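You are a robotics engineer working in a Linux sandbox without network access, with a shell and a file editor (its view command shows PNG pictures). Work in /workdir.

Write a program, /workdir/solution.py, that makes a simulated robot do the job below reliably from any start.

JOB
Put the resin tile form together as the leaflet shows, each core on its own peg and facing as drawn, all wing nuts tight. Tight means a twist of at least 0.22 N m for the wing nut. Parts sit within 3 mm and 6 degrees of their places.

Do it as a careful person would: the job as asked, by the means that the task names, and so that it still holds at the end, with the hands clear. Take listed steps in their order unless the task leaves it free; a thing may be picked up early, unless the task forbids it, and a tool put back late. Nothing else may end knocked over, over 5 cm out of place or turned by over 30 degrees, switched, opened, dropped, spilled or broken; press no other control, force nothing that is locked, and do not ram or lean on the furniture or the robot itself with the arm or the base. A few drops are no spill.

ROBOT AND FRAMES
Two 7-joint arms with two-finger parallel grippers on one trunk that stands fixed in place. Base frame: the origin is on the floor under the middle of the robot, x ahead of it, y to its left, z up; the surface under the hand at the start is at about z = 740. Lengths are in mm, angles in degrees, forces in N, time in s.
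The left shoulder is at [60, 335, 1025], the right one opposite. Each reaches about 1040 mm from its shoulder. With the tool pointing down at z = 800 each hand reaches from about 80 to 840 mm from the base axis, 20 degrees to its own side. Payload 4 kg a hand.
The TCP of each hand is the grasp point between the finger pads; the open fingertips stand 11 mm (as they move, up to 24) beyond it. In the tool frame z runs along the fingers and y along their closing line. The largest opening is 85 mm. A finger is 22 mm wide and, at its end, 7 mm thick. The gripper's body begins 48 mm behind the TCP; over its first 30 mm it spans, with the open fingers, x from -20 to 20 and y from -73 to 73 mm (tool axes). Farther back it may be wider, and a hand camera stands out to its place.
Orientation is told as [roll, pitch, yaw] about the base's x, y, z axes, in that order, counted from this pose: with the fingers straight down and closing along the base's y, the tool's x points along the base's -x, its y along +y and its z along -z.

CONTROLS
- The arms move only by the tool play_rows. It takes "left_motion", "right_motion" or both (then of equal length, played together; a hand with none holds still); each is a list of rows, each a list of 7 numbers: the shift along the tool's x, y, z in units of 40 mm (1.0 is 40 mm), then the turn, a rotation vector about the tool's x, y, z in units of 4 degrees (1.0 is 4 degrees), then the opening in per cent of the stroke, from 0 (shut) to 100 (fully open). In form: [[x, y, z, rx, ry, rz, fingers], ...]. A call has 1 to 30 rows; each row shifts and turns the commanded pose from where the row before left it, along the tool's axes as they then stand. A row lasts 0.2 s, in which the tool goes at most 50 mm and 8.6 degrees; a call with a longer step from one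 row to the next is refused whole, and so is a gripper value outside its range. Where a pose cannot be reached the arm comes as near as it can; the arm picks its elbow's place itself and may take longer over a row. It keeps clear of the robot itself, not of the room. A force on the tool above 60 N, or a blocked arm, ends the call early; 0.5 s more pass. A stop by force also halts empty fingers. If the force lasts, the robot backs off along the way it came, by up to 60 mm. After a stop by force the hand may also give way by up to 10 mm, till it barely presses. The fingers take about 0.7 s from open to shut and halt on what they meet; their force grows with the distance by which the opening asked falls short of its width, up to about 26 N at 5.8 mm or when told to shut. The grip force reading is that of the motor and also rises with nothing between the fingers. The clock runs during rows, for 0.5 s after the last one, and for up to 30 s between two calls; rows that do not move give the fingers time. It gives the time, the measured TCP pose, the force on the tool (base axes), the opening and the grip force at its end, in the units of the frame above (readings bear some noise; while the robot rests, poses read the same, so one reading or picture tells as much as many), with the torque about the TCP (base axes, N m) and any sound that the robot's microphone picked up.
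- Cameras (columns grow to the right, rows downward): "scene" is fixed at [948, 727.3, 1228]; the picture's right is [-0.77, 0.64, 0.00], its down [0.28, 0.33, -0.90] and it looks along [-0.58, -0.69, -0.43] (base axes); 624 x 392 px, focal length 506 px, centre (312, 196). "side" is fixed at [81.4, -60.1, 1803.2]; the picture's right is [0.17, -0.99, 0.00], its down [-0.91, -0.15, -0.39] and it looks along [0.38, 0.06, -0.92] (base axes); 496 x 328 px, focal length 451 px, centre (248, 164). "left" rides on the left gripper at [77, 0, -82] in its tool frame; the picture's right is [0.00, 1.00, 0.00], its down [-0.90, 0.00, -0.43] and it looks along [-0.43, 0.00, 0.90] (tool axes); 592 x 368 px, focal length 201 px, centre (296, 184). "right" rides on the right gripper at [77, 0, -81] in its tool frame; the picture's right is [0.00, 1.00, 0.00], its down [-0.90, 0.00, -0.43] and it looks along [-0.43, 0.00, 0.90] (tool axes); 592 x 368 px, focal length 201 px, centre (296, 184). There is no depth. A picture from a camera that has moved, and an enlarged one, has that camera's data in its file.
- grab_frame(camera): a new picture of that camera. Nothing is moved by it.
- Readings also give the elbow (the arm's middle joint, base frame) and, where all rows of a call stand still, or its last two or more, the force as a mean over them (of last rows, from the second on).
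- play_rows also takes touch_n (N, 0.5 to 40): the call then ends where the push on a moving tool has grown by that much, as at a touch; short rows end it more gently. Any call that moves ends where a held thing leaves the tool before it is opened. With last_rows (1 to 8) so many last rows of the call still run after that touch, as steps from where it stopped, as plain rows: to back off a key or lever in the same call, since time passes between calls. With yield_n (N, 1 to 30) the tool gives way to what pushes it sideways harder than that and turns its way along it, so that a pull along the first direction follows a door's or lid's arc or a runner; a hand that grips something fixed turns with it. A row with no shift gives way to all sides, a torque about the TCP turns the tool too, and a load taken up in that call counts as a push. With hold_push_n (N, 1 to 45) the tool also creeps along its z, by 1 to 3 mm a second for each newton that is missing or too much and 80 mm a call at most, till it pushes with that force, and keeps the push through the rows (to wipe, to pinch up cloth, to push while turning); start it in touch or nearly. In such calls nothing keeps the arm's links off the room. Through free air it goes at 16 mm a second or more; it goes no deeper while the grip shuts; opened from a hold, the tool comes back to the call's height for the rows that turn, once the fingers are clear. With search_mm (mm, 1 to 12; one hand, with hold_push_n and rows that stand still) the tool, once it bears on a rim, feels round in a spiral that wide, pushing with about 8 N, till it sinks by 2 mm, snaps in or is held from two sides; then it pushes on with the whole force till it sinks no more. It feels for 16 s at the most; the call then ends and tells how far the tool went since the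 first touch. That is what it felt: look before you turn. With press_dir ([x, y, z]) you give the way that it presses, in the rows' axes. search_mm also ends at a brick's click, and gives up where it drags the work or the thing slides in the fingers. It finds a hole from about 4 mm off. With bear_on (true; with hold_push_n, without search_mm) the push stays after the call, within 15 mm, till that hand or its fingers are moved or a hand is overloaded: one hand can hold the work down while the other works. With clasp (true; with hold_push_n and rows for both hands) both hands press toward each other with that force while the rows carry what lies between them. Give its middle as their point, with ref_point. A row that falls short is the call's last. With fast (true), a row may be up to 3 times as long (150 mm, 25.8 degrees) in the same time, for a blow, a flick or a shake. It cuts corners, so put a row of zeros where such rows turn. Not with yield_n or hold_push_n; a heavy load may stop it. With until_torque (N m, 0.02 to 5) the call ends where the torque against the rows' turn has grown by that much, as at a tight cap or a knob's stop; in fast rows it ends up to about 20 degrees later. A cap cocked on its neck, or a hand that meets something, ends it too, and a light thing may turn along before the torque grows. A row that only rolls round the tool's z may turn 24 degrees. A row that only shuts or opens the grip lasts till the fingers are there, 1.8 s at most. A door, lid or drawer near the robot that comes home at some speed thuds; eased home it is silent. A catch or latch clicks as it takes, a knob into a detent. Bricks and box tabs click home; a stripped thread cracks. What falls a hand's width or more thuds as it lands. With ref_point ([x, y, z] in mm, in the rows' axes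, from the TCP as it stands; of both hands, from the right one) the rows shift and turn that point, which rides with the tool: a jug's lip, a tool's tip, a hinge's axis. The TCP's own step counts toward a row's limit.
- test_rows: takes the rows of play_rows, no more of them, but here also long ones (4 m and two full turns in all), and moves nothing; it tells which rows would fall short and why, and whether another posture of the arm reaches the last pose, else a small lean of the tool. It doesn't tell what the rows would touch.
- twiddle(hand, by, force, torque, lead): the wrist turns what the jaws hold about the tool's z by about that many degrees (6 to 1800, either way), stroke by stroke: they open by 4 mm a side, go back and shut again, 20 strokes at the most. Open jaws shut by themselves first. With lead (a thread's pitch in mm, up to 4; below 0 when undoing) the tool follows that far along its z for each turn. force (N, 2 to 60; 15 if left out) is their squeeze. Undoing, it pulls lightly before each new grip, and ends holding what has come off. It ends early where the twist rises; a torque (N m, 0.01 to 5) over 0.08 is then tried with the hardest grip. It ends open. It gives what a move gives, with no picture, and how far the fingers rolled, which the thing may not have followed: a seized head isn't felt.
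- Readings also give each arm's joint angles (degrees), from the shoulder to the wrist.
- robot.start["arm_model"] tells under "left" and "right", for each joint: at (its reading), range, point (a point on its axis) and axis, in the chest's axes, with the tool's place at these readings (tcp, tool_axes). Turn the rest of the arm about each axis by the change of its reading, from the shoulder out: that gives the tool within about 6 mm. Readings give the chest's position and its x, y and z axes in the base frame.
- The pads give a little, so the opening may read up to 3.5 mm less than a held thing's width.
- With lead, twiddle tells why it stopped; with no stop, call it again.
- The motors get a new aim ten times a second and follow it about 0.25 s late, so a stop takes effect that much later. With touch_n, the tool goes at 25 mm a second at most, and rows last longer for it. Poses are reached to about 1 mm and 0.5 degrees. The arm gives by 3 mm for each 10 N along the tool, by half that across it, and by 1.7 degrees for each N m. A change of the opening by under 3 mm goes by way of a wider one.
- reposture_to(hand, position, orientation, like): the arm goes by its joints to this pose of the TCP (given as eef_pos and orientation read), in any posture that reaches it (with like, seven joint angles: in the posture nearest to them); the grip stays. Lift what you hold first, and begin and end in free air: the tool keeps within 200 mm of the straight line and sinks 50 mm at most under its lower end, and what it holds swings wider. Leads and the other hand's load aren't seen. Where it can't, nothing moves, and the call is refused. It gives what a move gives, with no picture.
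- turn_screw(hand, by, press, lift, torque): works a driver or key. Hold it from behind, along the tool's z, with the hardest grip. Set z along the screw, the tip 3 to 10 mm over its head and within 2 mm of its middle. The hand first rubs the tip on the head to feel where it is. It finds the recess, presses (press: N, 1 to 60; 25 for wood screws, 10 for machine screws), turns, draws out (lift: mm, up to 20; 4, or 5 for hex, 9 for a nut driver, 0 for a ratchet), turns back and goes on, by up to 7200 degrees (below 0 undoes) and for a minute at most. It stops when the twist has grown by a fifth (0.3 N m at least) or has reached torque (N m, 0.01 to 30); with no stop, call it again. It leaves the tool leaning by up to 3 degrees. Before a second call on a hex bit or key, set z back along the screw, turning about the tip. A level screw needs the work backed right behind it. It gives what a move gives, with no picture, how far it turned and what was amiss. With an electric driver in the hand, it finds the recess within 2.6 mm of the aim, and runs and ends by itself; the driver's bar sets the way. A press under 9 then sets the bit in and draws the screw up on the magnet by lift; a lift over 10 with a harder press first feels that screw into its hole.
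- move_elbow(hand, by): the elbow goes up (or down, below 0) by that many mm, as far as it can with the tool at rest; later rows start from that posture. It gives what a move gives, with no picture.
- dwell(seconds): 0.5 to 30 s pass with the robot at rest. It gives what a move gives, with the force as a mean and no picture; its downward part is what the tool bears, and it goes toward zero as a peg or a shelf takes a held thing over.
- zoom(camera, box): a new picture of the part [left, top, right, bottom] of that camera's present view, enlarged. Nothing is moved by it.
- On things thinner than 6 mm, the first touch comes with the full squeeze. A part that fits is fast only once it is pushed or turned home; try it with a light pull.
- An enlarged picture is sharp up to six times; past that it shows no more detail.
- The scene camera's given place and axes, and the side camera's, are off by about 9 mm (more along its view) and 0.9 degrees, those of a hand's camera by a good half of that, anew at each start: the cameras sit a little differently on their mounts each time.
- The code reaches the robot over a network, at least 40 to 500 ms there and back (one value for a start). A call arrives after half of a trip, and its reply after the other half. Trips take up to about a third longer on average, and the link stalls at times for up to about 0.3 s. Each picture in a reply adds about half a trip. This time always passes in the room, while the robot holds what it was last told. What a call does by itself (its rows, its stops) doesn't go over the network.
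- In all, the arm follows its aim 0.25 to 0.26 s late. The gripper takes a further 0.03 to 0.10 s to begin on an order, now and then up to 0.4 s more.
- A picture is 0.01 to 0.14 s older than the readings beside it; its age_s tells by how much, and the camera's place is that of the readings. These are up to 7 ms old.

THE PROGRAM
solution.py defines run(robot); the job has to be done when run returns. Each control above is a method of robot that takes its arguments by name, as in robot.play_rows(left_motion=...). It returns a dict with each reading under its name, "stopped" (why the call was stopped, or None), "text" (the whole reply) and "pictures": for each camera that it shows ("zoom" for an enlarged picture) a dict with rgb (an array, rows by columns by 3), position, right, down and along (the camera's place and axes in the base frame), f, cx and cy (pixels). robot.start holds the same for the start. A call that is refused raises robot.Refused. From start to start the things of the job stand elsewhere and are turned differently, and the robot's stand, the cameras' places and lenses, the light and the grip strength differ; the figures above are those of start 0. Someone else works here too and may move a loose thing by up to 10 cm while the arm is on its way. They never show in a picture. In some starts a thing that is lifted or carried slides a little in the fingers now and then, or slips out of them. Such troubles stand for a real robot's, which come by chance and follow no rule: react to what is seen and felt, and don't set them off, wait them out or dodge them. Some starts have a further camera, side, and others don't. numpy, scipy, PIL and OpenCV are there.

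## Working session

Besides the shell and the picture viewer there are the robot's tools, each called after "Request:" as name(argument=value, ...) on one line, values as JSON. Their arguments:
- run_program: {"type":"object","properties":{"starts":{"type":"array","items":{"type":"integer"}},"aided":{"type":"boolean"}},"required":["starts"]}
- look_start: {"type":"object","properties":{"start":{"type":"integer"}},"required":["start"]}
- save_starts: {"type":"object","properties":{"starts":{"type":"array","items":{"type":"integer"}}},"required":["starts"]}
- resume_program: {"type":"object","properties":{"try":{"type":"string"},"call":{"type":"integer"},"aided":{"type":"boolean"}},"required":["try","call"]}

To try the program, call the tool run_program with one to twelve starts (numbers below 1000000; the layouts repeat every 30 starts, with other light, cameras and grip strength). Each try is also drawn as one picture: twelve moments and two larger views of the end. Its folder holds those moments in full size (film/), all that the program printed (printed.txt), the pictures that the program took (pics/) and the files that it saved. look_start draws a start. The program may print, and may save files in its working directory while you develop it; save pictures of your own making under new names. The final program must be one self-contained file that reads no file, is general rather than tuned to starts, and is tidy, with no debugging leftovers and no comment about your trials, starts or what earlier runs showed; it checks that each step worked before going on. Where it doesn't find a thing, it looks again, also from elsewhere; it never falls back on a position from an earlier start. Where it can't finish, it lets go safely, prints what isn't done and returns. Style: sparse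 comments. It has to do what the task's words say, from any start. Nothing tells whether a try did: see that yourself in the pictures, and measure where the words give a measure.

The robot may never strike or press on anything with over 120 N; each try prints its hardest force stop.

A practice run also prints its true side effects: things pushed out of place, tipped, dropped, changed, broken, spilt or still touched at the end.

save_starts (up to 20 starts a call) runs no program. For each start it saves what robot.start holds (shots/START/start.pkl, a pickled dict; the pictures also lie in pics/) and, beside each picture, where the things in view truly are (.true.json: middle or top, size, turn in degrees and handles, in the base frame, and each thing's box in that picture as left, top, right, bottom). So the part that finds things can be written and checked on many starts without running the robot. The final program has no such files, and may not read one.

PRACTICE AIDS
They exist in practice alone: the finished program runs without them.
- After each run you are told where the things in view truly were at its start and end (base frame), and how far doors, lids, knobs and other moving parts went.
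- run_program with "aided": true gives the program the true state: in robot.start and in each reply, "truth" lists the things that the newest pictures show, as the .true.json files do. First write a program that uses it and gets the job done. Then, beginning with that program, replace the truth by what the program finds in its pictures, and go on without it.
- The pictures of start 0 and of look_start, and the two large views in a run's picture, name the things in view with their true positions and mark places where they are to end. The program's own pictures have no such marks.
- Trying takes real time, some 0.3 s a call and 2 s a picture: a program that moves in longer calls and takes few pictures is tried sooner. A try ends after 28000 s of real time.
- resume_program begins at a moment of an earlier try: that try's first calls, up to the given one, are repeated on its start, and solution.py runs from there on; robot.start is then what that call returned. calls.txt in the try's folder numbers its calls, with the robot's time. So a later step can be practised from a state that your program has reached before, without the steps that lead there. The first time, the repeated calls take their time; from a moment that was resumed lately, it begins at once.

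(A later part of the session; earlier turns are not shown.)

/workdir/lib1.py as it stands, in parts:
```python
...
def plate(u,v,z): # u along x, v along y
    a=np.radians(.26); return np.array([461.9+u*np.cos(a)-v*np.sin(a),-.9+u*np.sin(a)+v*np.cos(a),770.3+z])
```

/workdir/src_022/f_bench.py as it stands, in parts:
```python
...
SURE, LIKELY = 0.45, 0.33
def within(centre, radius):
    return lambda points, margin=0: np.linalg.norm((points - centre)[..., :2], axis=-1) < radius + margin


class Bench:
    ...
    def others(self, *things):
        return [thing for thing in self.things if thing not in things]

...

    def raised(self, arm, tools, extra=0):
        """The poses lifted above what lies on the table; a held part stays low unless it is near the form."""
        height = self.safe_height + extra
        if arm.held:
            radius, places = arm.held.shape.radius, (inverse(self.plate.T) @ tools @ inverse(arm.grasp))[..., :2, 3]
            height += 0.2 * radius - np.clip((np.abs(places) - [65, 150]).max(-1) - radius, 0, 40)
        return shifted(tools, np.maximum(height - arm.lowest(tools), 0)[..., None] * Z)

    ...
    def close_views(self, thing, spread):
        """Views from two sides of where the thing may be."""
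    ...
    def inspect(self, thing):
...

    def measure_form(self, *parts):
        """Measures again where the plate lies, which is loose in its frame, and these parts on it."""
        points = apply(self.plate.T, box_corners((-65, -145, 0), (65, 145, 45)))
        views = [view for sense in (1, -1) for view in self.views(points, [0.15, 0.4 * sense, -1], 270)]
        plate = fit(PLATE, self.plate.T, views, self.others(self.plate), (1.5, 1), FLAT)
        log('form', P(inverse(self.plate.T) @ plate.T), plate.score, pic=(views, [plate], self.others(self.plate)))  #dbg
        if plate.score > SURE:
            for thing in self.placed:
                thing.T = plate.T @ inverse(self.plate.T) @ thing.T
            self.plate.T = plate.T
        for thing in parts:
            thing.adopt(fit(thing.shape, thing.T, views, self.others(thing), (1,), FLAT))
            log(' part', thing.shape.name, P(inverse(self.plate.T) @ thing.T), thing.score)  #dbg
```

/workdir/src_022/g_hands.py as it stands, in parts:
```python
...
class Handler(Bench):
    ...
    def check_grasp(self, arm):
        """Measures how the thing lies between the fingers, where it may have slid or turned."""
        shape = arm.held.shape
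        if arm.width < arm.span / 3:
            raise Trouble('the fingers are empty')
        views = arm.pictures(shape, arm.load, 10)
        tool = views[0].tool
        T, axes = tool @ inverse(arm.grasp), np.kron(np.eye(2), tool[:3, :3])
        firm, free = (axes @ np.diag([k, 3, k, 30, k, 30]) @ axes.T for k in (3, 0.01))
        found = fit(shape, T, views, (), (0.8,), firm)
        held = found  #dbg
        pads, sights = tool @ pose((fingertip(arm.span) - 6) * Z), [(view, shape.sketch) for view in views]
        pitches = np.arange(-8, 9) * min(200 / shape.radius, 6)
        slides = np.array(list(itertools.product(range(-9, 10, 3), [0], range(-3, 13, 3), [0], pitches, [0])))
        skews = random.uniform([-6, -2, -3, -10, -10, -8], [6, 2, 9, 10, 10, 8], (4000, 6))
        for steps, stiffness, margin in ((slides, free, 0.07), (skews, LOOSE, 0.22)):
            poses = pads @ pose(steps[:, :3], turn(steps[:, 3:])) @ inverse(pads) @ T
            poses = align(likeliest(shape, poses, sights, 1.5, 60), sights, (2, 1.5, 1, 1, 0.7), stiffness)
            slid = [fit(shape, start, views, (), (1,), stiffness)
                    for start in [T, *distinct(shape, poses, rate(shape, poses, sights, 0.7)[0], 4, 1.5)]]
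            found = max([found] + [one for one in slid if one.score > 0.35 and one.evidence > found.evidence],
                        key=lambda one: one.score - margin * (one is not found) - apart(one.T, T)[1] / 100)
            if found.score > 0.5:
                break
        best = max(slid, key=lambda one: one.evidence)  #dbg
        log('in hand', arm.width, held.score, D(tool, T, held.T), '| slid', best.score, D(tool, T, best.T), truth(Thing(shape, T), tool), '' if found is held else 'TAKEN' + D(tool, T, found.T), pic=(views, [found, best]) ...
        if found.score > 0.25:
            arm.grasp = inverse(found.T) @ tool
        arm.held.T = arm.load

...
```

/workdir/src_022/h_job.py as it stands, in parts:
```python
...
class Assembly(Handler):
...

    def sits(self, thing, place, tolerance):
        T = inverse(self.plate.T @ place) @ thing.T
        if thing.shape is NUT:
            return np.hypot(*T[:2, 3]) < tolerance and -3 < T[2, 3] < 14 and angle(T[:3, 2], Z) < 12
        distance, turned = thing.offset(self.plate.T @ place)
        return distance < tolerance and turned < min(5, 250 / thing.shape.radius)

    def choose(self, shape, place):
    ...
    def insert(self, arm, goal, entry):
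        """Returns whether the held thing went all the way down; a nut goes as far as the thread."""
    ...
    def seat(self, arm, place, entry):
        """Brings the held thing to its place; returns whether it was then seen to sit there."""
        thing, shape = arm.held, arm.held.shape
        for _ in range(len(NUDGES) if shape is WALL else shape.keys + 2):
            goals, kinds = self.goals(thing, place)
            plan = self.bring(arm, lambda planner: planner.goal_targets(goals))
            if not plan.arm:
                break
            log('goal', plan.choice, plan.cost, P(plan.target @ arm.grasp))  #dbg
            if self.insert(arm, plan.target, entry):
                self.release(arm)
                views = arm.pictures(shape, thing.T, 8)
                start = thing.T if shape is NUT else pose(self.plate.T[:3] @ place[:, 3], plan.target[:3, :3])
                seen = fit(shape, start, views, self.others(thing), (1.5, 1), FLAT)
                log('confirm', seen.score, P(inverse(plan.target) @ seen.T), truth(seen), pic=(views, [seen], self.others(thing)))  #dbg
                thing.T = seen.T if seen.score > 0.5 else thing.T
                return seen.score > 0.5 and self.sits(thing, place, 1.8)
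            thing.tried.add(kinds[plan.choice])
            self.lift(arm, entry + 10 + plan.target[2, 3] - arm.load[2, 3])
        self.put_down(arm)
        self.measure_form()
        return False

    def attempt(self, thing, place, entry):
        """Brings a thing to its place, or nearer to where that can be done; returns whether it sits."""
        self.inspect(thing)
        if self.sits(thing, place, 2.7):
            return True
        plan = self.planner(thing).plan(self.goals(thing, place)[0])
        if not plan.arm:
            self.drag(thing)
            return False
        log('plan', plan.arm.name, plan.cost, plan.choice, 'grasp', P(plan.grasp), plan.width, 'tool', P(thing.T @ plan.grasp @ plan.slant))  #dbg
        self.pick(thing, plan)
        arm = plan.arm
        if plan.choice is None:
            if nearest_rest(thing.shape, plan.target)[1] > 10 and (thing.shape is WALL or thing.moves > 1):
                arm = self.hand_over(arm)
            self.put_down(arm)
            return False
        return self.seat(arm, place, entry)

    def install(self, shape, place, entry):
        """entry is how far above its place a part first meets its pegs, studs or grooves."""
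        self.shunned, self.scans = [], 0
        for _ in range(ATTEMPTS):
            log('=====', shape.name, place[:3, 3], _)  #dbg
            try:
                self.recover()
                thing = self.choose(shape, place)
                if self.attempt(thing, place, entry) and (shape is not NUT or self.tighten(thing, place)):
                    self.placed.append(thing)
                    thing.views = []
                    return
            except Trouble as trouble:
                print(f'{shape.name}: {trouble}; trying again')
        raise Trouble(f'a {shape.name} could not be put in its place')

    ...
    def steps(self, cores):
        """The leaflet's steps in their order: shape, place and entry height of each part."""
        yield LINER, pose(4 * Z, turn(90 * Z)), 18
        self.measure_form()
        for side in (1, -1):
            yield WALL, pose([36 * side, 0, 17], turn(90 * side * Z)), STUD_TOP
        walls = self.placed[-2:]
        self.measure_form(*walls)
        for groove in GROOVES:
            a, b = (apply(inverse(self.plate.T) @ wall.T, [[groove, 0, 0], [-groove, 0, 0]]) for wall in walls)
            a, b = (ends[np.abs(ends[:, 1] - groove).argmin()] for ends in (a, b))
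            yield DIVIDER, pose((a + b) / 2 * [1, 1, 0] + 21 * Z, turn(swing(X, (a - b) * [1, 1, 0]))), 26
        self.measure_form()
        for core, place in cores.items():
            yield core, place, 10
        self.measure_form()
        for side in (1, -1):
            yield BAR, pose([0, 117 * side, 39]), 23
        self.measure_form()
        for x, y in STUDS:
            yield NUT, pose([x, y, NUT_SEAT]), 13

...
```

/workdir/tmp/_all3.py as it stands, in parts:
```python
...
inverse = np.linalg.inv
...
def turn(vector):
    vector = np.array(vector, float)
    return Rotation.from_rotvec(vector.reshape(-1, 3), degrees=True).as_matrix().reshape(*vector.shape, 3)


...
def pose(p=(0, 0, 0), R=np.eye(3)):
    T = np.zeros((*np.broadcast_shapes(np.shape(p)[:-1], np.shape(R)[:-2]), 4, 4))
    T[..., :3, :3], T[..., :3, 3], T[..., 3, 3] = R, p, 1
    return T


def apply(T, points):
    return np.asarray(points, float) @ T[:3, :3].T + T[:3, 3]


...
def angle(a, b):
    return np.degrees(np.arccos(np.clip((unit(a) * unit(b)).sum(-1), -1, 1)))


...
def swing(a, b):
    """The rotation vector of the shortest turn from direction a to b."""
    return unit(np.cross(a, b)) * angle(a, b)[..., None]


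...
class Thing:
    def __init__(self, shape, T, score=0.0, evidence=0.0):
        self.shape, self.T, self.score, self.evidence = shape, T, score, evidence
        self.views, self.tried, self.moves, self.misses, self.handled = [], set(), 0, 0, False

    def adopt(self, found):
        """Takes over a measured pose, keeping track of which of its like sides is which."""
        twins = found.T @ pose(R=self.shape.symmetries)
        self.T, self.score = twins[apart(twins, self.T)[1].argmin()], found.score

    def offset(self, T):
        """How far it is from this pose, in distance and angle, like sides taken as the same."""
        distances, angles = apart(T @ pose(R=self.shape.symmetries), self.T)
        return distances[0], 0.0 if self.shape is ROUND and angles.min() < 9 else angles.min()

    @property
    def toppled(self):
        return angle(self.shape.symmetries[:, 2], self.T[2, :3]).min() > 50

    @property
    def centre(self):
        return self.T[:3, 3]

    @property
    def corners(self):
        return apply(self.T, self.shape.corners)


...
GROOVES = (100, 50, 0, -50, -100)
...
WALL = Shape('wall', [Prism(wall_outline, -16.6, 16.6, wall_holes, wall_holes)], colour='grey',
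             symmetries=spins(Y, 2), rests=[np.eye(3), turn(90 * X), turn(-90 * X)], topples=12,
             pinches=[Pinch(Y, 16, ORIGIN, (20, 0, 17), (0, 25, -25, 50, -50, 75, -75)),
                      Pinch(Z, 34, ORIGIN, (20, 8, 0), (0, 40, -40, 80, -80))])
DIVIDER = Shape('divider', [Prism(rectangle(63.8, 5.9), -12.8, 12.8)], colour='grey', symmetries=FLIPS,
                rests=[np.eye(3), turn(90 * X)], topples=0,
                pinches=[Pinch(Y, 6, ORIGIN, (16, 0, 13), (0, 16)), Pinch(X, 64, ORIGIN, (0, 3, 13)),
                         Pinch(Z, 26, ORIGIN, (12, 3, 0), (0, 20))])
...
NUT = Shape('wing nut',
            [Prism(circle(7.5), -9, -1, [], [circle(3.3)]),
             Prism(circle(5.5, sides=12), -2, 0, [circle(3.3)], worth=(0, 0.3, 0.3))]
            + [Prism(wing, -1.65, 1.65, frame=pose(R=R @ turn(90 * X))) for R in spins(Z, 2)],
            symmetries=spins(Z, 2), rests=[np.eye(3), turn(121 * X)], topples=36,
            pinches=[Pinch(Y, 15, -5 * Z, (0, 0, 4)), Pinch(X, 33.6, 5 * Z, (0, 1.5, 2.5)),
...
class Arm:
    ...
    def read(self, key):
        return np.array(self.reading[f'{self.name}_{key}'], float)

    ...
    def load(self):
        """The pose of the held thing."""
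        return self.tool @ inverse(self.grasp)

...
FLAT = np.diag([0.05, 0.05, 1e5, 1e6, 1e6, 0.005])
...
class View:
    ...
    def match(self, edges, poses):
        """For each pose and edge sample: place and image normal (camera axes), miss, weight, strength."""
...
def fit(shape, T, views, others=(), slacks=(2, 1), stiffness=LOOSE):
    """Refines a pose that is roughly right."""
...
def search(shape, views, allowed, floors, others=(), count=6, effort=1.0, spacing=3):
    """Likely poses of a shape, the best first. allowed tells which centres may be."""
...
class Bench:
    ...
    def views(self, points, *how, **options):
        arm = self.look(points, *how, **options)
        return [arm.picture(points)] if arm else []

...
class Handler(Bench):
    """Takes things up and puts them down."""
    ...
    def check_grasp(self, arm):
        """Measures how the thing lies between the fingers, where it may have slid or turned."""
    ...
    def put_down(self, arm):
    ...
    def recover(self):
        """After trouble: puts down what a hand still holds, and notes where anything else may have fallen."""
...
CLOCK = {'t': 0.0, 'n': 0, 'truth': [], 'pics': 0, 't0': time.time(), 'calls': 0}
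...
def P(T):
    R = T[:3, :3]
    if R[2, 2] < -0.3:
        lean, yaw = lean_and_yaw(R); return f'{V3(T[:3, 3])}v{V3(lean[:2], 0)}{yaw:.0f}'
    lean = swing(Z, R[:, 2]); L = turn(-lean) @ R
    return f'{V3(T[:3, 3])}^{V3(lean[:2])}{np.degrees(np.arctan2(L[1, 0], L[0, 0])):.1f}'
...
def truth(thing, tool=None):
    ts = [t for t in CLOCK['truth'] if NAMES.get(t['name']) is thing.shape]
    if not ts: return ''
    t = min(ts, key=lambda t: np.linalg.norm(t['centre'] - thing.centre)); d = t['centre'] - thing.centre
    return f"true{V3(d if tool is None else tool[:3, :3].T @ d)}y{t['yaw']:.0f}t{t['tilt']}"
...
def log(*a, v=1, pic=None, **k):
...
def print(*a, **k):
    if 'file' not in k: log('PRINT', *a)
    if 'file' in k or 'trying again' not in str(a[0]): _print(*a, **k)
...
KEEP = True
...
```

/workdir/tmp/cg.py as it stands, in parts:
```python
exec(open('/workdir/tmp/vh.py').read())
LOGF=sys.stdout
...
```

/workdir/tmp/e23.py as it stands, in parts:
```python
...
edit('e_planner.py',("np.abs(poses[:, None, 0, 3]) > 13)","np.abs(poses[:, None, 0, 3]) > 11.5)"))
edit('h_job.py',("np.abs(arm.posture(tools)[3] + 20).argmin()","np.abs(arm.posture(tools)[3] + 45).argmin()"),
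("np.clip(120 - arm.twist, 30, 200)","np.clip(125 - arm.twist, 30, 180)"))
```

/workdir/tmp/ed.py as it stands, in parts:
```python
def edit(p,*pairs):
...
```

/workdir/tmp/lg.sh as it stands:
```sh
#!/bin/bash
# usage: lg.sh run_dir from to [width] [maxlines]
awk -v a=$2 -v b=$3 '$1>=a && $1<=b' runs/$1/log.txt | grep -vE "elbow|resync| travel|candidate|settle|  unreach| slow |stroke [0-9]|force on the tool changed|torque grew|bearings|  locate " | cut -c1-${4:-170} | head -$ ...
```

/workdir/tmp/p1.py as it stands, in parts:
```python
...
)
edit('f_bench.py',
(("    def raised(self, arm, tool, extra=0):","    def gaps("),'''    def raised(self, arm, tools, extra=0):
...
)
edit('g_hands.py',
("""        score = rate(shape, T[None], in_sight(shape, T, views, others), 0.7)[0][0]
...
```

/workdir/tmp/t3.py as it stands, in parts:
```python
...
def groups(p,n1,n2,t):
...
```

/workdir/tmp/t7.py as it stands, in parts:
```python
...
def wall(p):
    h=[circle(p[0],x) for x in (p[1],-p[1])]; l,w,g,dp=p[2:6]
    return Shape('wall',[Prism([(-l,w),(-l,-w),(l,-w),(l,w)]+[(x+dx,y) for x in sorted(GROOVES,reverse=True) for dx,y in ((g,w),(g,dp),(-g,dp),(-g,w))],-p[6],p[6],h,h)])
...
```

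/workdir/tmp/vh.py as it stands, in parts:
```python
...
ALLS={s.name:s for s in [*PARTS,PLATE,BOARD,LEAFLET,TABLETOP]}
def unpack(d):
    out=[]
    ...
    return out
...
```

```bash
cd /workdir; python - <<'EOF'
import glob,re,numpy as np
for f in sorted(glob.glob('/workdir/runs/02[02]_*/log.txt')):
    L=[l for l in open(f) if re.match(r'\d+ [=a-zA-Z]',l)]
    for i,l in enumerate(L):
        if '=====' in l: shape=l.split('=====')[1].split('[')[0].strip()
        m=re.match(r'(\d+) confirm (\S+) \[(\S+) (\S+) ',l)
        if m and (float(m.group(2))<=0.5 or np.hypot(float(m.group(3)),float(m.group(4)))>1.75):
            srch='S' if 'searched' in L[i-1] else '-'
            nxt=[x for x in L[i+1:i+4] if 'locate' in x][:1]
            again=L[i+1].rstrip()[-2:].strip()!='0' and '=====' in L[i+1]
            print(f.split('/')[3][9:],shape[:7],srch,re.sub(r'\^.*?true','',l.strip())[:62],'|',re.sub(r'\[.*?\]\S*','',nxt[0].strip(),1)[:60] if nxt and again else '')
EOF
```

```text
90 divider S 492 confirm 0.82 [-0.6 2.0 0.0][-2.6 0.6 0.6]y90t0 #29 | 498 located divider  -0.0]-179.2 0.46 moved (0.60 0.00) true
90 divider S 542 confirm 0.97 [-0.6 -2.7 0.0][0.1 1.3 0.6]y-88t0 #34 | 549 located divider  -0.0]2.0 0.80 moved (0.13 0.03) true[0.
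90 divider S 594 confirm 0.97 [-0.3 -2.1 0.0][0.2 0.7 0.6]y-88t0 #39 | 602 located divider  -0.0]2.4 0.86 moved (0.29 0.02) true[-0
90 clamp b S 1052 confirm 0.91 [-2.9 0.2 -0.0][-0.8 0.8 0.6]y90t0 #77 | 1059 located clamp bar  -0]180 0.91 moved (0.70 0.06) true[-
91 wall S 485 confirm 0.61 [-1.1 -1.7 0.0][-0.2 0.8 0.6]y90t0 #22 | 
91 divider - 769 confirm 0.91 [-1.8 -1.0 -0.0][0.6 0.2 0.6]y-91t0 #42 | 779 located divider  0.0]-0.9 0.81 moved (0.29 0.10) true[0.
92 wall S 322 confirm 0.79 [-0.6 -2.0 0.0][0.0 0.8 0.2]y90t0 #13 | 330 located wall  0.0]90.5 0.94 moved (0.75 0.02) true[0.6 0
92 clamp b S 1104 confirm 0.94 [1.8 -1.7 0.0][-0.0 1.2 0.2]y89t0 #77 | 1114 located clamp bar  0]-1 0.95 moved (0.55 0.04) true[0.1
92 wing nu - 1872 confirm 0.24 [4.6 1.3 5.3][2.0 -5.1 10.9]y154t20 #106 | 1879 located wing nut  -9.4]-21.2 0.37 moved (2.08 13.16) tr
92 wing nu - 1999 confirm 0.21 [-9.0 1.1 7.5][32.8 19.2 -37.3]y176t73 #117 | 2006 NOT located wing nut 14 0.34 #118
94 divider - 711 confirm 0.96 [-1.7 0.6 0.0][-1.1 0.2 0.6]y89t0 #40 | 
95 clamp b - 1163 confirm 0.89 [-1.8 0.4 -0.0][1.2 0.4 -0.1]y91t0 #86 | 1170 located clamp bar  -0.1]0.4 0.90 moved (0.80 0.24) true
95 wing nu - 1320 confirm 0.47 [-1.0 0.4 4.5][-124.3 -320.4 -63.6]y-73t0 #9 | 1326 located wing nut  0.2]30.7 0.68 moved (1.33 0.27) true[
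96 divider S 600 confirm 0.82 [-0.0 -2.1 0.0][-2.2 0.8 0.7]y89t0 #29 | 609 located divider  -0.0]-0.8 0.91 moved (1.26 0.08) true[-
96 divider S 668 confirm 0.98 [-0.3 2.0 -0.0][-0.5 0.7 0.7]y-91t0 #34 | 676 located divider  -0.1]179.4 0.77 moved (0.92 0.11) true[
96 divider S 728 confirm 0.98 [-0.4 2.7 0.0][-0.5 0.4 0.7]y-90t0 #39 | 737 located divider  -0.0]-179.9 0.60 moved (0.43 0.09) true
96 wing nu - 1329 confirm 0.86 [1.4 -1.3 6.2][-178.6 -395.6 -64.5]y-166t0 # | 1336 located wing nut  -0.5]-59.6 0.73 moved (0.65 0.68) tru
97 wall S 342 confirm 0.90 [0.3 -2.2 0.0][0.3 -0.6 -0.0]y90t0 #15 | 
97 green c - 882 confirm 0.47 [-0.1 0.4 -0.0][0.6 -0.8 -0.0]y-89t0 #60 | 889 located green core  -0.0]51.4 0.74 moved (0.71 1.98) tru
98 divider S 588 confirm 0.98 [-1.7 0.7 -0.0][-1.0 0.8 0.0]y-89t0 #28 | 598 located divider  0.0]1.1 0.82 moved (0.77 0.37) true[-0.
98 green c - 1044 confirm 0.34 [0.6 0.1 0.0][-0.2 0.8 0.0]y-179t0 #62 | 1054 located green core  0.0]89.8 0.74 moved (1.09 0.30) tru
99 divider S 498 confirm 0.93 [1.8 1.1 -0.0][0.2 0.3 -0.2]y-90t0 #30 | 505 located divider  0.0]179.6 0.90 moved (0.26 0.03) true[0
99 green c - 857 confirm 0.49 [0.3 0.6 0.0][0.8 0.6 -0.2]y0t0 #62 | 863 located green core  -0.2]-29.4 0.69 moved (1.41 3.86) tr
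101 wing nu S 1919 confirm 0.70 [-1.4 1.5 2.5][-1.5 1.0 3.6]y30t0 #125 | 1925 located wing nut  -0.1]-151.1 0.72 moved (4.04 0.59) tr
102 divider S 662 confirm 0.98 [-0.3 2.4 -0.0][-0.6 -0.1 0.0]y90t0 #40 | 668 located divider  -0.1]179.4 0.55 moved (23.82 65.66) tru
103 wall S 341 confirm 0.73 [1.8 -0.7 -0.0][-1.1 -1.2 0.2]y91t0 #12 | 352 located wall  0.2]90.6 0.84 moved (1.01 0.19) true[-1.2 
103 wing nu S 1803 confirm 0.49 [0.8 -1.6 0.8][0.7 0.3 5.4]y90t0 #97 | 1811 located wing nut  0.2]-90.9 0.68 moved (5.69 1.50) true
104 liner S 224 confirm 0.94 [1.8 -0.2 0.0][-1.1 0.4 0.6]y-89t0 #7 | 233 located liner  -0.0]90.6 0.85 moved (0.36 0.05) true[-1.
104 divider S 532 confirm 0.98 [-1.5 -1.0 0.0][-1.0 0.2 0.6]y-89t0 #32 | 
104 divider S 575 confirm 0.96 [1.1 -2.3 -0.0][-0.6 0.5 0.6]y-88t0 #36 | 583 located divider  0.0]2.1 0.87 moved (0.25 0.03) true[-0.
104 clamp b S 1380 confirm 0.94 [0.9 -1.7 0.0][-0.8 0.3 0.6]y-91t180 #99 | 1388 located clamp bar  -0.0]179.4 0.82 moved (0.40 0.02) tr
106 wall S 302 confirm 0.67 [2.4 0.7 0.0][0.2 -1.0 -0.1]y90t0 #12 | 311 located wall  0.4]89.2 0.92 moved (0.92 0.40) true[0.3 -
106 clamp b S 1031 confirm 0.92 [2.2 0.7 0.0][0.3 -0.1 -0.1]y-90t0 #72 | 1037 located clamp bar  -0.0]-0.5 0.79 moved (0.56 0.05) tru
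107 divider S 737 confirm 0.95 [-1.3 1.6 0.0][-0.2 -0.2 0.5]y-90t0 #48 | 746 located divider  -0.0]-0.2 0.68 moved (0.45 0.13) true[-
107 wing nu S 1371 confirm 0.46 [2.0 -0.5 6.6][0.5 1.1 -0.1]y59t0 #101 | 1377 located wing nut  -0.0]-121.8 0.65 moved (3.31 1.75) tr
111 divider - 706 confirm 0.97 [1.0 -1.7 0.0][0.7 -1.0 -0.2]y-89t0 #44 | 713 located divider  0.0]-179.2 0.94 moved (0.20 0.15) true[
111 yellow  - 930 confirm 0.97 [-0.5 -1.8 -0.0][1.1 1.0 -0.2]y91t0 #64 | 937 located yellow core  0.0]1.0 0.92 moved (0.34 0.38) true
111 clamp b S 1108 confirm 0.87 [2.2 -0.7 0.0][1.6 0.3 -0.2]y90t0 #77 | 1119 located clamp bar  -0.0]-179.5 0.90 moved (0.41 0.08) t
112 divider S 678 confirm 0.82 [-1.0 1.6 -0.0][3.4 0.9 0.4]y-91t0 #42 | 684 located divider  0.0]-0.7 0.84 moved (4.22 0.16) true[-0
112 divider S 718 confirm 0.99 [1.0 2.0 0.0][0.3 0.5 0.4]y-90t0 #46 | 725 located divider  0.0]-0.2 0.85 moved (0.62 0.10) true[-0
112 divider S 771 confirm 0.35 [-1.0 1.5 -0.0][0.7 2.0 0.4]y-90t0 #51 | 780 located divider  -0.0]-0.4 0.79 moved (2.00 0.09) true[0
117 wall - 431 confirm 0.74 [-0.6 -1.7 0.0][-0.1 -0.8 0.2]y90t0 #24 | 
117 divider S 648 confirm 0.97 [-0.3 -2.2 0.0][0.1 -0.3 0.2]y-88t0 #40 | 656 located divider  0.0]1.9 0.81 moved (0.60 0.02) true[-0.
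117 divider S 790 confirm 0.98 [-2.5 0.3 -0.0][0.1 -0.8 0.2]y-90t0 #50 | 798 located divider  0.1]0.6 0.82 moved (0.80 0.30) true[-0.
118 liner S 280 confirm 0.92 [-1.7 0.5 -0.0][0.5 -0.9 0.0]y-90t0 #7 | 
119 divider S 546 confirm 0.99 [-2.2 1.5 -0.0][0.2 0.8 0.4]y-90t0 #31 | 552 located divider  -0.0]-0.1 0.86 moved (0.45 0.16) true[-
119 divider S 674 confirm 0.99 [1.8 -1.5 -0.0][0.7 0.8 0.4]y90t0 #43 | 682 located divider  -0.0]179.9 0.83 moved (0.79 0.08) true[
119 divider S 735 confirm 0.48 [0.5 1.1 -0.0][-3.6 0.2 0.4]y-90t0 #48 | 742 located divider  0.0]-0.4 0.83 moved (2.24 0.93) true[0.
119 divider S 780 confirm 0.98 [-1.6 1.9 -0.0][0.5 0.4 0.4]y-90t0 #52 | 787 located divider  -0.0]-0.3 0.82 moved (0.86 0.56) true[0
119 divider S 837 confirm 0.48 [-0.4 -1.8 0.0][-3.5 0.5 0.4]y-90t0 #57 | 843 located divider  -0.0]-180.0 0.61 moved (2.27 0.98) true
119 divider S 1027 confirm 0.99 [2.4 -1.2 -0.0][0.0 0.5 0.4]y-90t0 #69 | 1038 located divider  -0.0]179.9 0.79 moved (0.37 0.12) true
119 divider S 1084 confirm 0.98 [-2.3 1.2 -0.0][0.0 0.6 0.4]y-91t0 #74 | 1093 located divider  -0.0]-0.6 0.70 moved (0.59 0.02) true[
119 divider S 1130 confirm 0.99 [-2.8 1.4 -0.0][0.5 0.3 0.4]y-90t0 #78 | 1136 located divider  0.1]-0.1 0.85 moved (0.88 0.39) true[0
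119 divider S 1167 confirm 0.99 [-1.6 1.1 -0.0][0.4 0.6 0.4]y-90t0 #82 | 1174 located divider  0.0]0.2 0.76 moved (0.69 0.03) true[-0
119 green c - 1442 confirm 0.40 [1.2 0.7 0.0][-1.1 0.3 0.4]y-4t0 #105 | 1448 located green core  -0.0]-6.4 0.88 moved (2.03 4.12) tr
119 clamp b S 1707 confirm 0.97 [-2.1 0.4 0.0][0.0 0.6 0.4]y-88t0 #126 | 1715 located clamp bar  0.0]-178.7 0.92 moved (1.22 0.06) tr
119 clamp b S 1753 confirm 0.95 [-2.7 0.5 -0.0][-0.5 0.8 0.4]y-89t0 #130 | 1760 located clamp bar  -0.0]-179.6 0.90 moved (0.39 0.10) t<stdin>:11: DeprecationWarning: 'count' is passed as positional argument
```

```bash
cd /workdir; cat > tmp/e24.py <<'EOF'
import sys; sys.path.insert(0,'/workdir/tmp')
from ed import edit
edit('g_hands.py',
("""            if found.score > 0.5:
                break
        best""","""            if found.score > 0.5 or shape.radius > 30:
                break
        best"""),
('"""Measures how the thing lies between the fingers, where it may have slid or turned."""',
 '"""Measures how the thing lies between the fingers, where it may have slid, or, if small, got skew."""'))
edit('f_bench.py',
("""    def measure_form(self, *parts):
        \"\"\"Measures again where the plate lies, which is loose in its frame, and these parts on it.\"\"\"
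""","""    def measure_form(self):
        \"\"\"Measures again where the plate lies, which is loose in its frame, and the walls on it.\"\"\"
"""),
("""        for thing in parts:
            thing.adopt(fit(thing.shape, thing.T, views, self.others(thing), (1,), FLAT))
            log(' part', thing.shape.name, P(inverse(self.plate.T) @ thing.T), thing.score)  #dbg
""","""        for wall in (thing for thing in self.placed if thing.shape is WALL):
            seen = fit(WALL, wall.T, views, self.others(wall), (1,), FLAT)
            log(' part', P(inverse(self.plate.T) @ seen.T), seen.score)  #dbg
            if seen.score > SURE:
                wall.adopt(seen)
"""))
edit('h_job.py',
("""    def sits(self, thing, place, tolerance):
        T = inverse(self.plate.T @ place) @ thing.T
        if thing.shape is NUT:
            return np.hypot(*T[:2, 3]) < tolerance and -3 < T[2, 3] < 14 and angle(T[:3, 2], Z) < 12
        distance, turned = thing.offset(self.plate.T @ place)
        return distance < tolerance and turned < min(5, 250 / thing.shape.radius)
""","""    def sits(self, thing, place):
        T = inverse(self.plate.T @ place) @ thing.T
        if thing.shape is NUT:
            return np.hypot(*T[:2, 3]) < 2.7 and -3 < T[2, 3] < 14 and angle(T[:3, 2], Z) < 12
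        turned = thing.offset(self.plate.T @ place)[1]
        return np.hypot(*T[:2, 3]) < 3.3 and abs(T[2, 3]) < 2.5 and turned < min(5, 250 / thing.shape.radius)

    def got_there(self, thing, place):
        \"\"\"Whether a thing that was last near its place is seen to sit in it.\"\"\"
        goal = Thing(thing.shape, self.plate.T @ place)
        if thing.shape is NUT or not within(goal.centre, 40)(thing.centre):
            return False
        seen = fit(goal.shape, goal.T, self.close_views(goal, 14), self.others(thing), (3, 2, 1))
        log('got there?', seen.score, P(inverse(goal.T) @ seen.T), truth(seen))  #dbg
        if seen.score < 0.62 or not self.sits(seen, place):
            return False
        thing.T = seen.T
        return True
"""),
("""                return seen.score > 0.5 and self.sits(thing, place, 1.8)
""","""                if seen.score < 0.5 or np.hypot(*(thing.centre - self.plate.T[:3] @ place[:, 3])[:2]) > 1.5:
                    self.measure_form()
                return seen.score > 0.5 and self.sits(thing, place)
"""),
("""        self.inspect(thing)
        if self.sits(thing, place, 2.7):
            return True
""","""        if self.got_there(thing, place):
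            return True
        self.inspect(thing)
        if self.sits(thing, place):
            return True
"""),
("self.measure_form(*walls)","self.measure_form()"))
EOF
python tmp/e24.py; python tmp/cg.py 022_start118/d011.pkl 022_start118/d020.pkl 022_start118/d029.pkl 020_start91/d011.pkl 020_start94/d011.pkl 020_start94/d020.pkl 020_start97/d011.pkl 022_start101/d021.pkl 022_start102/d015.pkl | cut -c1-200
```

```text
0 in hand 16.00 0.78 [-0.0 0.0 0.0][-0.0 -0.0 0.0] | slid 0.80 [7.4 0.0 -0.2][0.1 0.0 0.0] true[8.2 -3.0 -0.7]y90t1  #1
022_start118/d011.pkl 0.4s [596.1 -39.8 887.4]^[0.1 7.8]89.6 true[2.9 -8.2 0.6]y90t1
0 in hand 16.00 0.83 [0.0 -0.0 -0.0][0.0 -0.0 0.0] | slid 0.83 [-0.0 0.0 0.0][-0.0 -0.0 0.0] true[1.0 -3.0 -1.1]y90t0  #2
022_start118/d020.pkl 0.4s [595.0 -46.0 886.9]^[-0.2 7.7]90.2 true[3.0 -1.0 1.1]y90t0
0 in hand 16.00 0.86 [0.0 -0.0 -0.0][0.0 -0.0 0.0] | slid 0.86 [0.0 0.0 -0.0][0.0 0.0 -0.0] true[0.7 -2.4 -0.3]y90t0  #3
022_start118/d029.pkl 0.3s [595.6 -47.3 888.6]^[-0.6 7.6]90.1 true[2.4 -0.7 0.4]y90t0
0 in hand 16.00 0.75 [-0.2 0.0 -0.3][-0.0 -0.5 -0.0] | slid 0.75 [-0.3 0.0 -0.4][-0.0 -0.5 -0.0] true[0.6 2.2 -1.4]y90t0  #4
020_start91/d011.pkl 0.3s [645.8 50.1 885.9]^[0.9 6.3]89.9 true[2.2 0.9 1.1]y90t0
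0 in hand 16.00 0.71 [-0.0 0.0 0.0][0.0 0.0 -0.0] | slid 0.71 [0.0 -0.0 -0.0][0.0 0.0 -0.0] true[0.3 -0.2 -0.7]y90t0  #5
020_start94/d011.pkl 0.4s [548.8 -2.7 886.3]^[-0.6 5.5]89.8 true[0.2 -0.3 0.7]y90t0
0 in hand 16.00 0.71 [0.0 -0.0 -0.0][0.0 -0.0 -0.0] | slid 0.71 [0.0 -0.0 -0.0][0.0 0.0 -0.0] true[0.6 -0.4 -1.2]y90t0  #6
020_start94/d020.pkl 0.4s [550.6 0.6 885.8]^[-0.2 5.4]90.1 true[0.4 -0.6 1.2]y90t0
0 in hand 16.00 0.73 [-0.0 0.0 0.0][-0.0 0.0 -0.0] | slid 0.73 [0.0 0.0 -0.0][-0.0 0.0 -0.0] true[-0.6 1.4 0.1]y90t0  #7
020_start97/d011.pkl 0.4s [547.6 3.6 887.2]^[0.4 4.9]89.6 true[1.4 -0.6 -0.2]y90t0
0 in hand 35.00 0.58 [0.1 0.0 0.0][0.0 0.0 0.0] | slid 0.60 [1.6 -0.8 9.0][-0.1 4.0 0.4] true[-6.4 2.1 -3.3]y-19t141  #8
022_start101/d021.pkl 0.4s [507.9 -3.2 959.4]^[48.7 -19.6]171.2 true[-6.9 2.2 2.6]y-19t141
0 in hand 35.00 0.60 [-0.0 -0.0 0.0][0.0 0.0 -0.0] | slid 0.60 [0.0 0.0 -0.0][0.0 -0.0 0.0] true[2.0 0.4 4.6]y99t60  #9
022_start102/d015.pkl 0.3s [735.8 189.9 895.3]v[9 -59]99 true[0.2 -4.9 -1.3]y99t60
```

```bash
cd /workdir; cat > tmp/cg2.py <<'EOF'
exec(open('/workdir/tmp/vh.py').read())
import re
LOGF=sys.stdout; KEEP=False
for spec in sys.argv[1:]:
    run,n=spec.split(':'); n=int(n)
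    d=pickle.load(open(f'/workdir/runs/{run}/d{n:03d}.pkl','rb')); views=unpack(d); name,T=d['things'][0]
    l=[l for l in open(f'/workdir/runs/{run}/log.txt') if l.rstrip().endswith(f'#{n}')][0]
    m=re.search(r'TAKEN\[(.*?)\]\[(.*?)\]',l); dp,rv=(np.array(x.split(),float) for x in m.groups())
    tool=views[0].tool; R=tool[:3,:3]; T=pose(T[:3,3]-R@dp,turn(-R@rv)@T[:3,:3])
    CLOCK['truth']=d['truth']; shape=ALLS[name]; w=views[0].arm.width
    arm=types.SimpleNamespace(held=Thing(shape,T),width=w,span=w,grasp=inverse(T)@tool,load=T,pictures=lambda *a:views)
    Handler.check_grasp(None,arm)
EOF
python tmp/cg2.py 022_start118:11 022_start118:20 022_start118:29 020_start91:11 020_start94:11 020_start94:20 020_start97:11 022_start101:21 022_start102:15 022_start103:16| cut -c1-200
```

```text
0 in hand 16.00 0.39 [1.0 1.1 -1.6][0.0 0.9 0.0] | slid 0.47 [0.5 1.3 -0.2][0.0 0.1 0.2] true[1.5 0.4 -0.5]y90t1 TAKEN[0.5 1.3 -0.2][0.0 0.1 0.2] #1
0 in hand 16.00 0.48 [0.6 1.2 -0.0][0.0 0.1 0.0] | slid 0.50 [0.6 1.2 0.1][0.0 0.1 0.0] true[1.7 0.3 -0.8]y90t0  #2
0 in hand 16.00 0.48 [1.4 1.2 -0.8][0.0 0.2 0.2] | slid 0.48 [1.3 1.2 -0.4][0.0 -0.0 0.2] true[2.1 0.9 -0.5]y90t0  #3
0 in hand 16.00 0.40 [0.3 -1.2 -0.9][-0.0 -0.2 0.1] | slid 0.40 [0.3 -1.2 -1.0][-0.0 -0.3 0.1] true[1.5 -0.8 -0.7]y90t0  #4
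0 in hand 16.00 0.38 [-0.2 0.4 0.5][0.0 0.4 0.1] | slid 0.41 [-0.2 0.4 0.6][0.0 0.4 0.1] true[0.2 1.7 -0.1]y90t0  #5
0 in hand 16.00 0.42 [-1.0 0.4 0.6][0.0 0.1 0.1] | slid 0.43 [-1.2 0.4 1.0][-0.1 -0.2 0.1] true[-0.6 1.5 0.0]y90t0  #6
0 in hand 16.00 0.46 [0.3 0.6 0.3][-0.0 0.5 0.2] | slid 0.46 [0.3 0.6 0.3][-0.0 0.5 0.2] true[-0.3 0.6 0.6]y90t0  #7
0 in hand 35.00 0.15 [0.3 0.6 -1.5][-0.2 0.3 1.2] | slid 0.26 [22.9 0.9 1.3][-0.0 5.7 0.0] true[1.8 1.7 1.2]y-19t141  #8
0 in hand 35.00 0.20 [-0.3 -0.5 0.0][0.2 0.4 -0.2] | slid 0.23 [-1.3 1.7 -20.0][-0.3 5.0 0.3] true[1.5 2.9 1.3]y99t60  #9
0 in hand 16.00 0.61 [-1.6 0.4 0.3][0.0 -0.2 0.1] | slid 0.70 [-1.8 0.3 0.5][0.5 -0.3 0.1] true[-0.4 0.7 -0.3]y-90t0 TAKEN[-1.8 0.3 0.5][0.5 -0.3 0.1] #10
```

```bash
cd /workdir; for r in runs/022_*; do echo "$(basename $r): $(grep '=====' $r/log.txt | awk '{k=$NF; $1="";$2=""; sub(/\[.*/,""); if (k>0) printf "%s:%d ", $0, k}' | tr -s ' ')"; done; tmp/lg.sh 022_start119 735 1030 170 62
```

```text
022_start101:  wall :1 wall :2 red core :1 red core :2 yellow core :1 blue core :1 blue core :2 wing nut :1 wing nut :1 wing nut :2 
022_start102:  liner :1 wall :1 divider :1 divider :1 divider :2 divider :3 divider :4 divider :5 divider :6 divider :7 divider :8 divider :9 divider :10 divider :11 divider :12 divider :13 divider :14 divider :15 divider :16 divider :17 divider :18 divider :19 
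022_start103:  wall :1 red core :1 green core :1 wing nut :1 
022_start104:  liner :1 divider :1 red core :1 green core :1 yellow core :1 yellow core :2 clamp bar :1 clamp bar :2 wing nut :1 
022_start105:  divider :1 divider :2 red core :1 red core :2 red core :3 green core :1 clamp bar :1 wing nut :1 wing nut :1 
022_start106:  wall :1 green core :1 clamp bar :1 
022_start107:  liner :1 divider :1 divider :2 divider :3 divider :1 green core :1 blue core :1 wing nut :1 
022_start111:  wall :1 divider :1 red core :1 yellow core :1 blue core :1 clamp bar :1 wing nut :1 
022_start112:  divider :1 divider :2 divider :3 divider :1 red core :1 green core :1 blue core :1 wing nut :1 wing nut :1 
022_start117:  wall :1 wall :1 divider :1 divider :1 red core :1 green core :1 green core :2 yellow core :1 yellow core :2 yellow core :3 yellow core :4 clamp bar :1 wing nut :1 
022_start118:  wall :1 wall :2 wall :3 wall :4 wall :5 wall :6 wall :7 wall :8 wall :9 wall :10 wall :11 wall :12 wall :13 wall :14 wall :15 wall :16 wall :17 wall :18 wall :19 
022_start119:  divider :1 divider :2 divider :1 divider :2 divider :3 divider :1 divider :2 divider :1 divider :2 divider :3 divider :1 divider :2 divider :3 green core :1 green core :2 clamp bar :1 clamp bar :1 clamp bar :2 wing nut :1 wing nut :1 
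735 confirm 0.48 [0.5 1.1 -0.0]^[-0.0 0.0]0.5 true[-3.6 0.2 0.4]y-90t0 #48
735 ===== divider [1.05 0.14 21.00] 1
742 located divider [609.2 101.0 790.7]^[-0.0 0.0]-0.4 0.83 moved (2.24 0.93) true[0.8 -0.0 0.3]y-90t0 #49
742 plan left 1.05 0 grasp [-0.0 0.0 21.4]v[0 -0]180 6 tool [609.2 101.0 812.1]v[-0 0]180
755 last look 0.91 (0.14 0.05) true[0.8 0.1 0.3]y-90t0 #50
760 gripped 5.90 6 [0.5 -0.1 0.4]^[0.0 0.0]-0.2 F[-0.4 -0.4 1.1]T[0.01 -0.02 -0.01]
764 in hand 5.90 0.93 [-0.0 -1.1 -0.3][-0.0 -0.2 0.2] | slid 0.94 [-0.0 -1.1 -0.2][-0.0 -0.6 0.2] true[0.4 -1.8 -0.1]y-91t0  #51
764 goal 0 0.00 [613.5 98.6 811.3]v[0 -0]179
771 lowered True at [1.1 -0.8 26.0]^[0.2 -0.3]-0.0 F[-0.6 -0.9 0.8]T[-0.01 0.03 -0.01]
778   stop call 455 stopped in row 3 (left hand): it sank and bears again, or is held from two sides; the commanded pose is now the measured one
778 searched [-2.3 3.4 0.3]^[-0.1 0.1]0.5 F[-0.3 0.7 0.3]T[0.04 0.04 -0.01] stopped in row 3 (left hand): it sank and bears again, or is held from two sides; the commande
780 confirm 0.98 [-1.6 1.9 -0.0]^[-0.0 0.0]0.6 true[0.5 0.4 0.4]y-90t0 #52
780 ===== divider [1.05 0.14 21.00] 2
787 located divider [611.9 101.2 791.3]^[-0.6 -0.0]-0.3 0.82 moved (0.86 0.56) true[0.1 0.8 -0.3]y-90t0 #53
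787 ===== divider [1.05 -49.86 21.00] 0
798 located divider [686.6 -231.5 767.7]^[-0.0 -0.0]179.9 0.94 moved (1.98 10.11) true[0.4 0.5 0.3]y-90t0 #54
798 plan right 1.18 3 grasp [0.0 -0.0 25.4]v[0 0]-0 6 tool [686.6 -231.5 793.1]v[-0 -0]180
805 last look 0.98 (0.06 0.01) true[0.4 0.5 0.3]y-90t0 #55
811 gripped 5.90 6 [-0.2 -0.1 0.1]^[-0.1 -0.0]0.4 F[0.5 -0.1 1.4]T[0.00 0.04 -0.03]
821 in hand 5.90 0.92 [0.4 -1.4 0.1][-0.0 -0.1 0.1] | slid 0.93 [0.4 -1.4 0.3][-0.0 -0.4 0.1] true[1.1 -2.3 -1.0]y-91t1  #56
821 goal 3 0.00 [612.4 48.3 816.0]v[0 -0]179
828 lowered True at [-0.4 -0.7 25.7]^[0.4 -0.2]-0.2 F[0.4 -0.6 0.6]T[-0.01 -0.03 -0.01]
834   stop call 488 stopped in row 3 (right hand): it sank and bears again, or is held from two sides; the commanded pose is now the measured one
834 searched [3.1 -3.8 -0.3]^[0.9 -0.3]0.7 F[-0.2 0.9 0.6]T[-0.01 -0.03 0.02] stopped in row 3 (right hand): it sank and bears again, or is held from two sides; the comma
837 confirm 0.48 [-0.4 -1.8 0.0]^[0.0 -0.0]0.8 true[-3.5 0.5 0.4]y-90t0 #57
837 ===== divider [1.05 -49.86 21.00] 1
843 located divider [609.7 51.4 790.7]^[-0.0 -0.0]-180.0 0.61 moved (2.27 0.98) true[0.3 0.6 0.3]y-90t0 #58
843 plan left 1.05 3 grasp [-0.0 0.0 21.4]v[0 -0]0 6 tool [609.7 51.4 812.1]v[-0 -0]-180
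857 last look 0.98 (0.08 0.04) true[0.3 0.6 0.3]y-90t0 #59
863 gripped 5.90 6 [0.6 -0.9 -0.4]^[0.2 -0.3]-0.1 F[-0.6 -0.7 -0.4]T[-0.01 0.00 0.02]
867 in hand 5.90 0.95 [-0.3 -1.1 -0.2][-0.1 -0.2 0.2] | slid 0.95 [-0.5 -1.1 0.0][-0.1 -0.6 0.2] true[-0.2 -1.5 -0.2]y-91t0  #60
867 goal 3 0.00 [613.9 48.6 812.2]v[0 0]179
873 lowered True at [-0.2 0.3 26.0]^[-0.1 -0.1]-0.1 F[-0.4 -0.3 0.3]T[0.02 -0.01 -0.03]
884 searched [-1.1 7.6 25.7]^[0.1 1.0]2.6 F[1.7 0.3 7.8]T[0.02 -0.29 0.00] None
887 in hand 5.90 0.94 [-0.0 -0.1 -0.4][-0.0 -0.4 0.1] | slid 0.95 [0.2 -0.1 -0.7][-0.0 -0.3 0.2] true[0.1 -0.3 0.1]y-91t0  #61
887 goal 3 0.00 [613.8 48.5 811.8]v[0 -0]179
894 lowered True at [-0.3 -0.2 26.2]^[-0.1 0.2]0.1 F[0.1 0.9 0.6]T[-0.01 0.00 0.00]
911 searched [0.0 1.8 25.4]^[0.6 0.8]-0.7 F[0.3 -1.7 6.6]T[-0.06 -0.23 -0.08] None
915 in hand 5.90 0.93 [-0.0 0.0 0.5][-0.0 0.5 0.0] | slid 0.95 [-0.1 0.1 0.5][-0.0 1.2 0.0] true[0.6 -0.2 0.8]y-90t1  #62
915 goal 3 0.00 [614.0 48.4 812.4]v[0 0]179
922 lowered True at [-1.0 -0.0 25.4]^[0.2 -0.0]0.1 F[-0.2 -0.9 0.2]T[0.01 -0.01 -0.04]
939 searched [-1.1 0.6 24.4]^[0.6 0.9]0.5 F[-0.3 -2.1 8.0]T[-0.08 -0.15 -0.04] None
947 in hand 5.90 0.95 [-0.1 0.0 0.2][0.0 0.3 0.1] | slid 0.96 [-0.1 0.0 0.1][0.0 0.9 0.1] true[-0.4 0.4 -0.5]y-180t1  #63
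947 put down [-120.0 0.0 -1.7]^[0.0 0.0]90.0 [491.3 97.8 789.9]v[1 -0]90 1.31
955 lowered True at [-0.4 -0.2 -0.0]^[-0.0 0.0]-0.1 F[-0.2 0.3 -0.1]T[0.03 0.00 -0.01]
964 form [-0.6 0.5 0.0]^[0.0 0.0]-0.2 0.85 #64
964 ===== divider [1.05 -49.86 21.00] 2
973 located divider [491.8 96.6 767.7]^[0.0 0.0]89.9 0.88 moved (2.24 0.00) true[0.2 1.4 0.3]y-180t0 #65
973 plan left 1.05 3 grasp [-0.0 0.0 21.4]v[0 -0]0 6 tool [491.8 96.6 789.1]v[0 0]90
980 last look 0.88 (0.12 0.17) true[0.1 1.3 0.3]y-180t0 #66
986 gripped 6.10 6 [0.5 0.1 -0.2]^[0.0 0.2]-0.0 F[-0.6 1.1 -0.7]T[-0.01 -0.02 0.00]
992 in hand 6.10 0.92 [-1.1 -1.1 -0.8][-0.1 -0.1 0.2] | slid 0.92 [-1.3 -1.1 -0.5][-0.1 -0.4 0.2] true[-1.0 -2.1 -0.5]y-91t0  #67
992 goal 3 0.00 [613.9 49.1 811.4]v[0 -0]179
999 lowered True at [-0.7 0.7 26.8]^[0.2 0.1]0.2 F[-0.2 -0.3 0.2]T[0.01 0.01 0.00]
1008 searched [-6.1 6.7 26.2]^[0.3 0.8]2.4 F[1.0 1.2 7.2]T[0.05 -0.23 0.04] None
1012 in hand 6.10 0.93 [-0.1 -0.0 0.3][-0.0 -0.0 0.1] | slid 0.94 [-0.5 -0.0 0.9][-0.1 -0.6 0.1] true[-0.3 -0.7 0.1]y-91t1  #68
1012 goal 3 0.00 [613.9 49.0 811.7]v[0 -0]179
1018 lowered True at [-1.2 -0.5 26.5]^[-0.2 -0.1]-0.2 F[-0.1 0.3 1.4]T[-0.02 -0.02 -0.04]
1025   stop call 579 stopped in row 3 (left hand): it sank and bears again, or is held from two sides; the commanded pose is now the measured one
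1025 searched [2.9 -3.2 0.5]^[-0.1 -0.5]0.9 F[0.4 -0.1 2.0]T[-0.04 -0.01 0.01] stopped in row 3 (left hand): it sank and bears again, or is held from two sides; the comma
1027 confirm 0.99 [2.4 -1.2 -0.0]^[0.0 -0.0]1.1 true[0.0 0.5 0.4]y-90t0 #69
1027 ===== divider [1.05 -49.86 21.00] 3
```

```bash
cd /workdir; cat > tmp/e25.py <<'EOF'
import sys; sys.path.insert(0,'/workdir/tmp')
from ed import edit
edit('h_job.py',
(("        walls = self.placed[-2:]\n","        self.measure_form()\n        for core, place"),
"""        self.measure_form()
        for groove in GROOVES:
            yield DIVIDER, pose([0, groove, 21]), 26
"""),
("""    def install(self, shape, place, entry):
""","""    def between_grooves(self, place):
        \"\"\"A divider's place as the walls now stand, which have play on their studs.\"\"\"
        _, y, z = place[:3, 3]
        pairs = (apply(inverse(self.plate.T) @ wall.T, [y * X, -y * X]) for wall in self.walls)
        a, b = sorted((pair[np.abs(pair[:, 1] - y).argmin(), :2] for pair in pairs), key=lambda groove: groove[0])
        return pose([*(a + b) / 2, z], turn(swing(X, [*(b - a), 0])))

    def install(self, shape, nominal, entry):
"""),
("""            log('=====', shape.name, place[:3, 3], _)  #dbg
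            try:
                self.recover()
""","""            log('=====', shape.name, nominal[:3, 3], _)  #dbg
            try:
                self.recover()
                place = self.between_grooves(nominal) if shape is DIVIDER else nominal
"""),
("""        self.put_down(arm)
        self.measure_form()
        return False
""","""        self.shunned.append(self.plate.T @ place @ arm.grasp)
        self.put_down(arm)
        self.measure_form()
        return False
"""))
edit('f_bench.py',
("for wall in (thing for thing in self.placed if thing.shape is WALL):","for wall in self.walls:"),
("""    def raised(self""","""    @property
    def walls(self):
        return [thing for thing in self.placed if thing.shape is WALL]

    def raised(self"""))
EOF
python tmp/e25.py; sed -n '/def seat/,/def attempt/p' src/h_job.py; sed -n '/def steps/,/def clear/p' src/h_job.py
```

```text
    def seat(self, arm, place, entry):
        """Brings the held thing to its place; returns whether it was then seen to sit there."""
        thing, shape = arm.held, arm.held.shape
        for _ in range(len(NUDGES) if shape is WALL else shape.keys + 2):
            goals, kinds = self.goals(thing, place)
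            plan = self.bring(arm, lambda planner: planner.goal_targets(goals))
            if not plan.arm:
                break
            log('goal', plan.choice, plan.cost, P(plan.target @ arm.grasp))  #dbg
            if self.insert(arm, plan.target, entry):
                self.release(arm)
                views = arm.pictures(shape, thing.T, 8)
                start = thing.T if shape is NUT else pose(self.plate.T[:3] @ place[:, 3], plan.target[:3, :3])
                seen = fit(shape, start, views, self.others(thing), (1.5, 1), FLAT)
                log('confirm', seen.score, P(inverse(plan.target) @ seen.T), truth(seen), pic=(views, [seen], self.others(thing)))  #dbg
                thing.T = seen.T if seen.score > 0.5 else thing.T
                if seen.score < 0.5 or np.hypot(*(thing.centre - self.plate.T[:3] @ place[:, 3])[:2]) > 1.5:
                    self.measure_form()
                return seen.score > 0.5 and self.sits(thing, place)
            thing.tried.add(kinds[plan.choice])
            self.lift(arm, entry + 10 + plan.target[2, 3] - arm.load[2, 3])
        self.shunned.append(self.plate.T @ place @ arm.grasp)
        self.put_down(arm)
        self.measure_form()
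        return False

    def attempt(self, thing, place, entry):
    def steps(self, cores):
        """The leaflet's steps in their order: shape, place and entry height of each part."""
        yield LINER, pose(4 * Z, turn(90 * Z)), 18
        self.measure_form()
        for side in (1, -1):
            yield WALL, pose([36 * side, 0, 17], turn(90 * side * Z)), STUD_TOP
        self.measure_form()
        for groove in GROOVES:
            yield DIVIDER, pose([0, groove, 21]), 26
        self.measure_form()
        for core, place in cores.items():
            yield core, place, 10
        self.measure_form()
        for side in (1, -1):
            yield BAR, pose([0, 117 * side, 39]), 23
        self.measure_form()
        for x, y in STUDS:
            yield NUT, pose([x, y, NUT_SEAT]), 13

    def clear(self):
```

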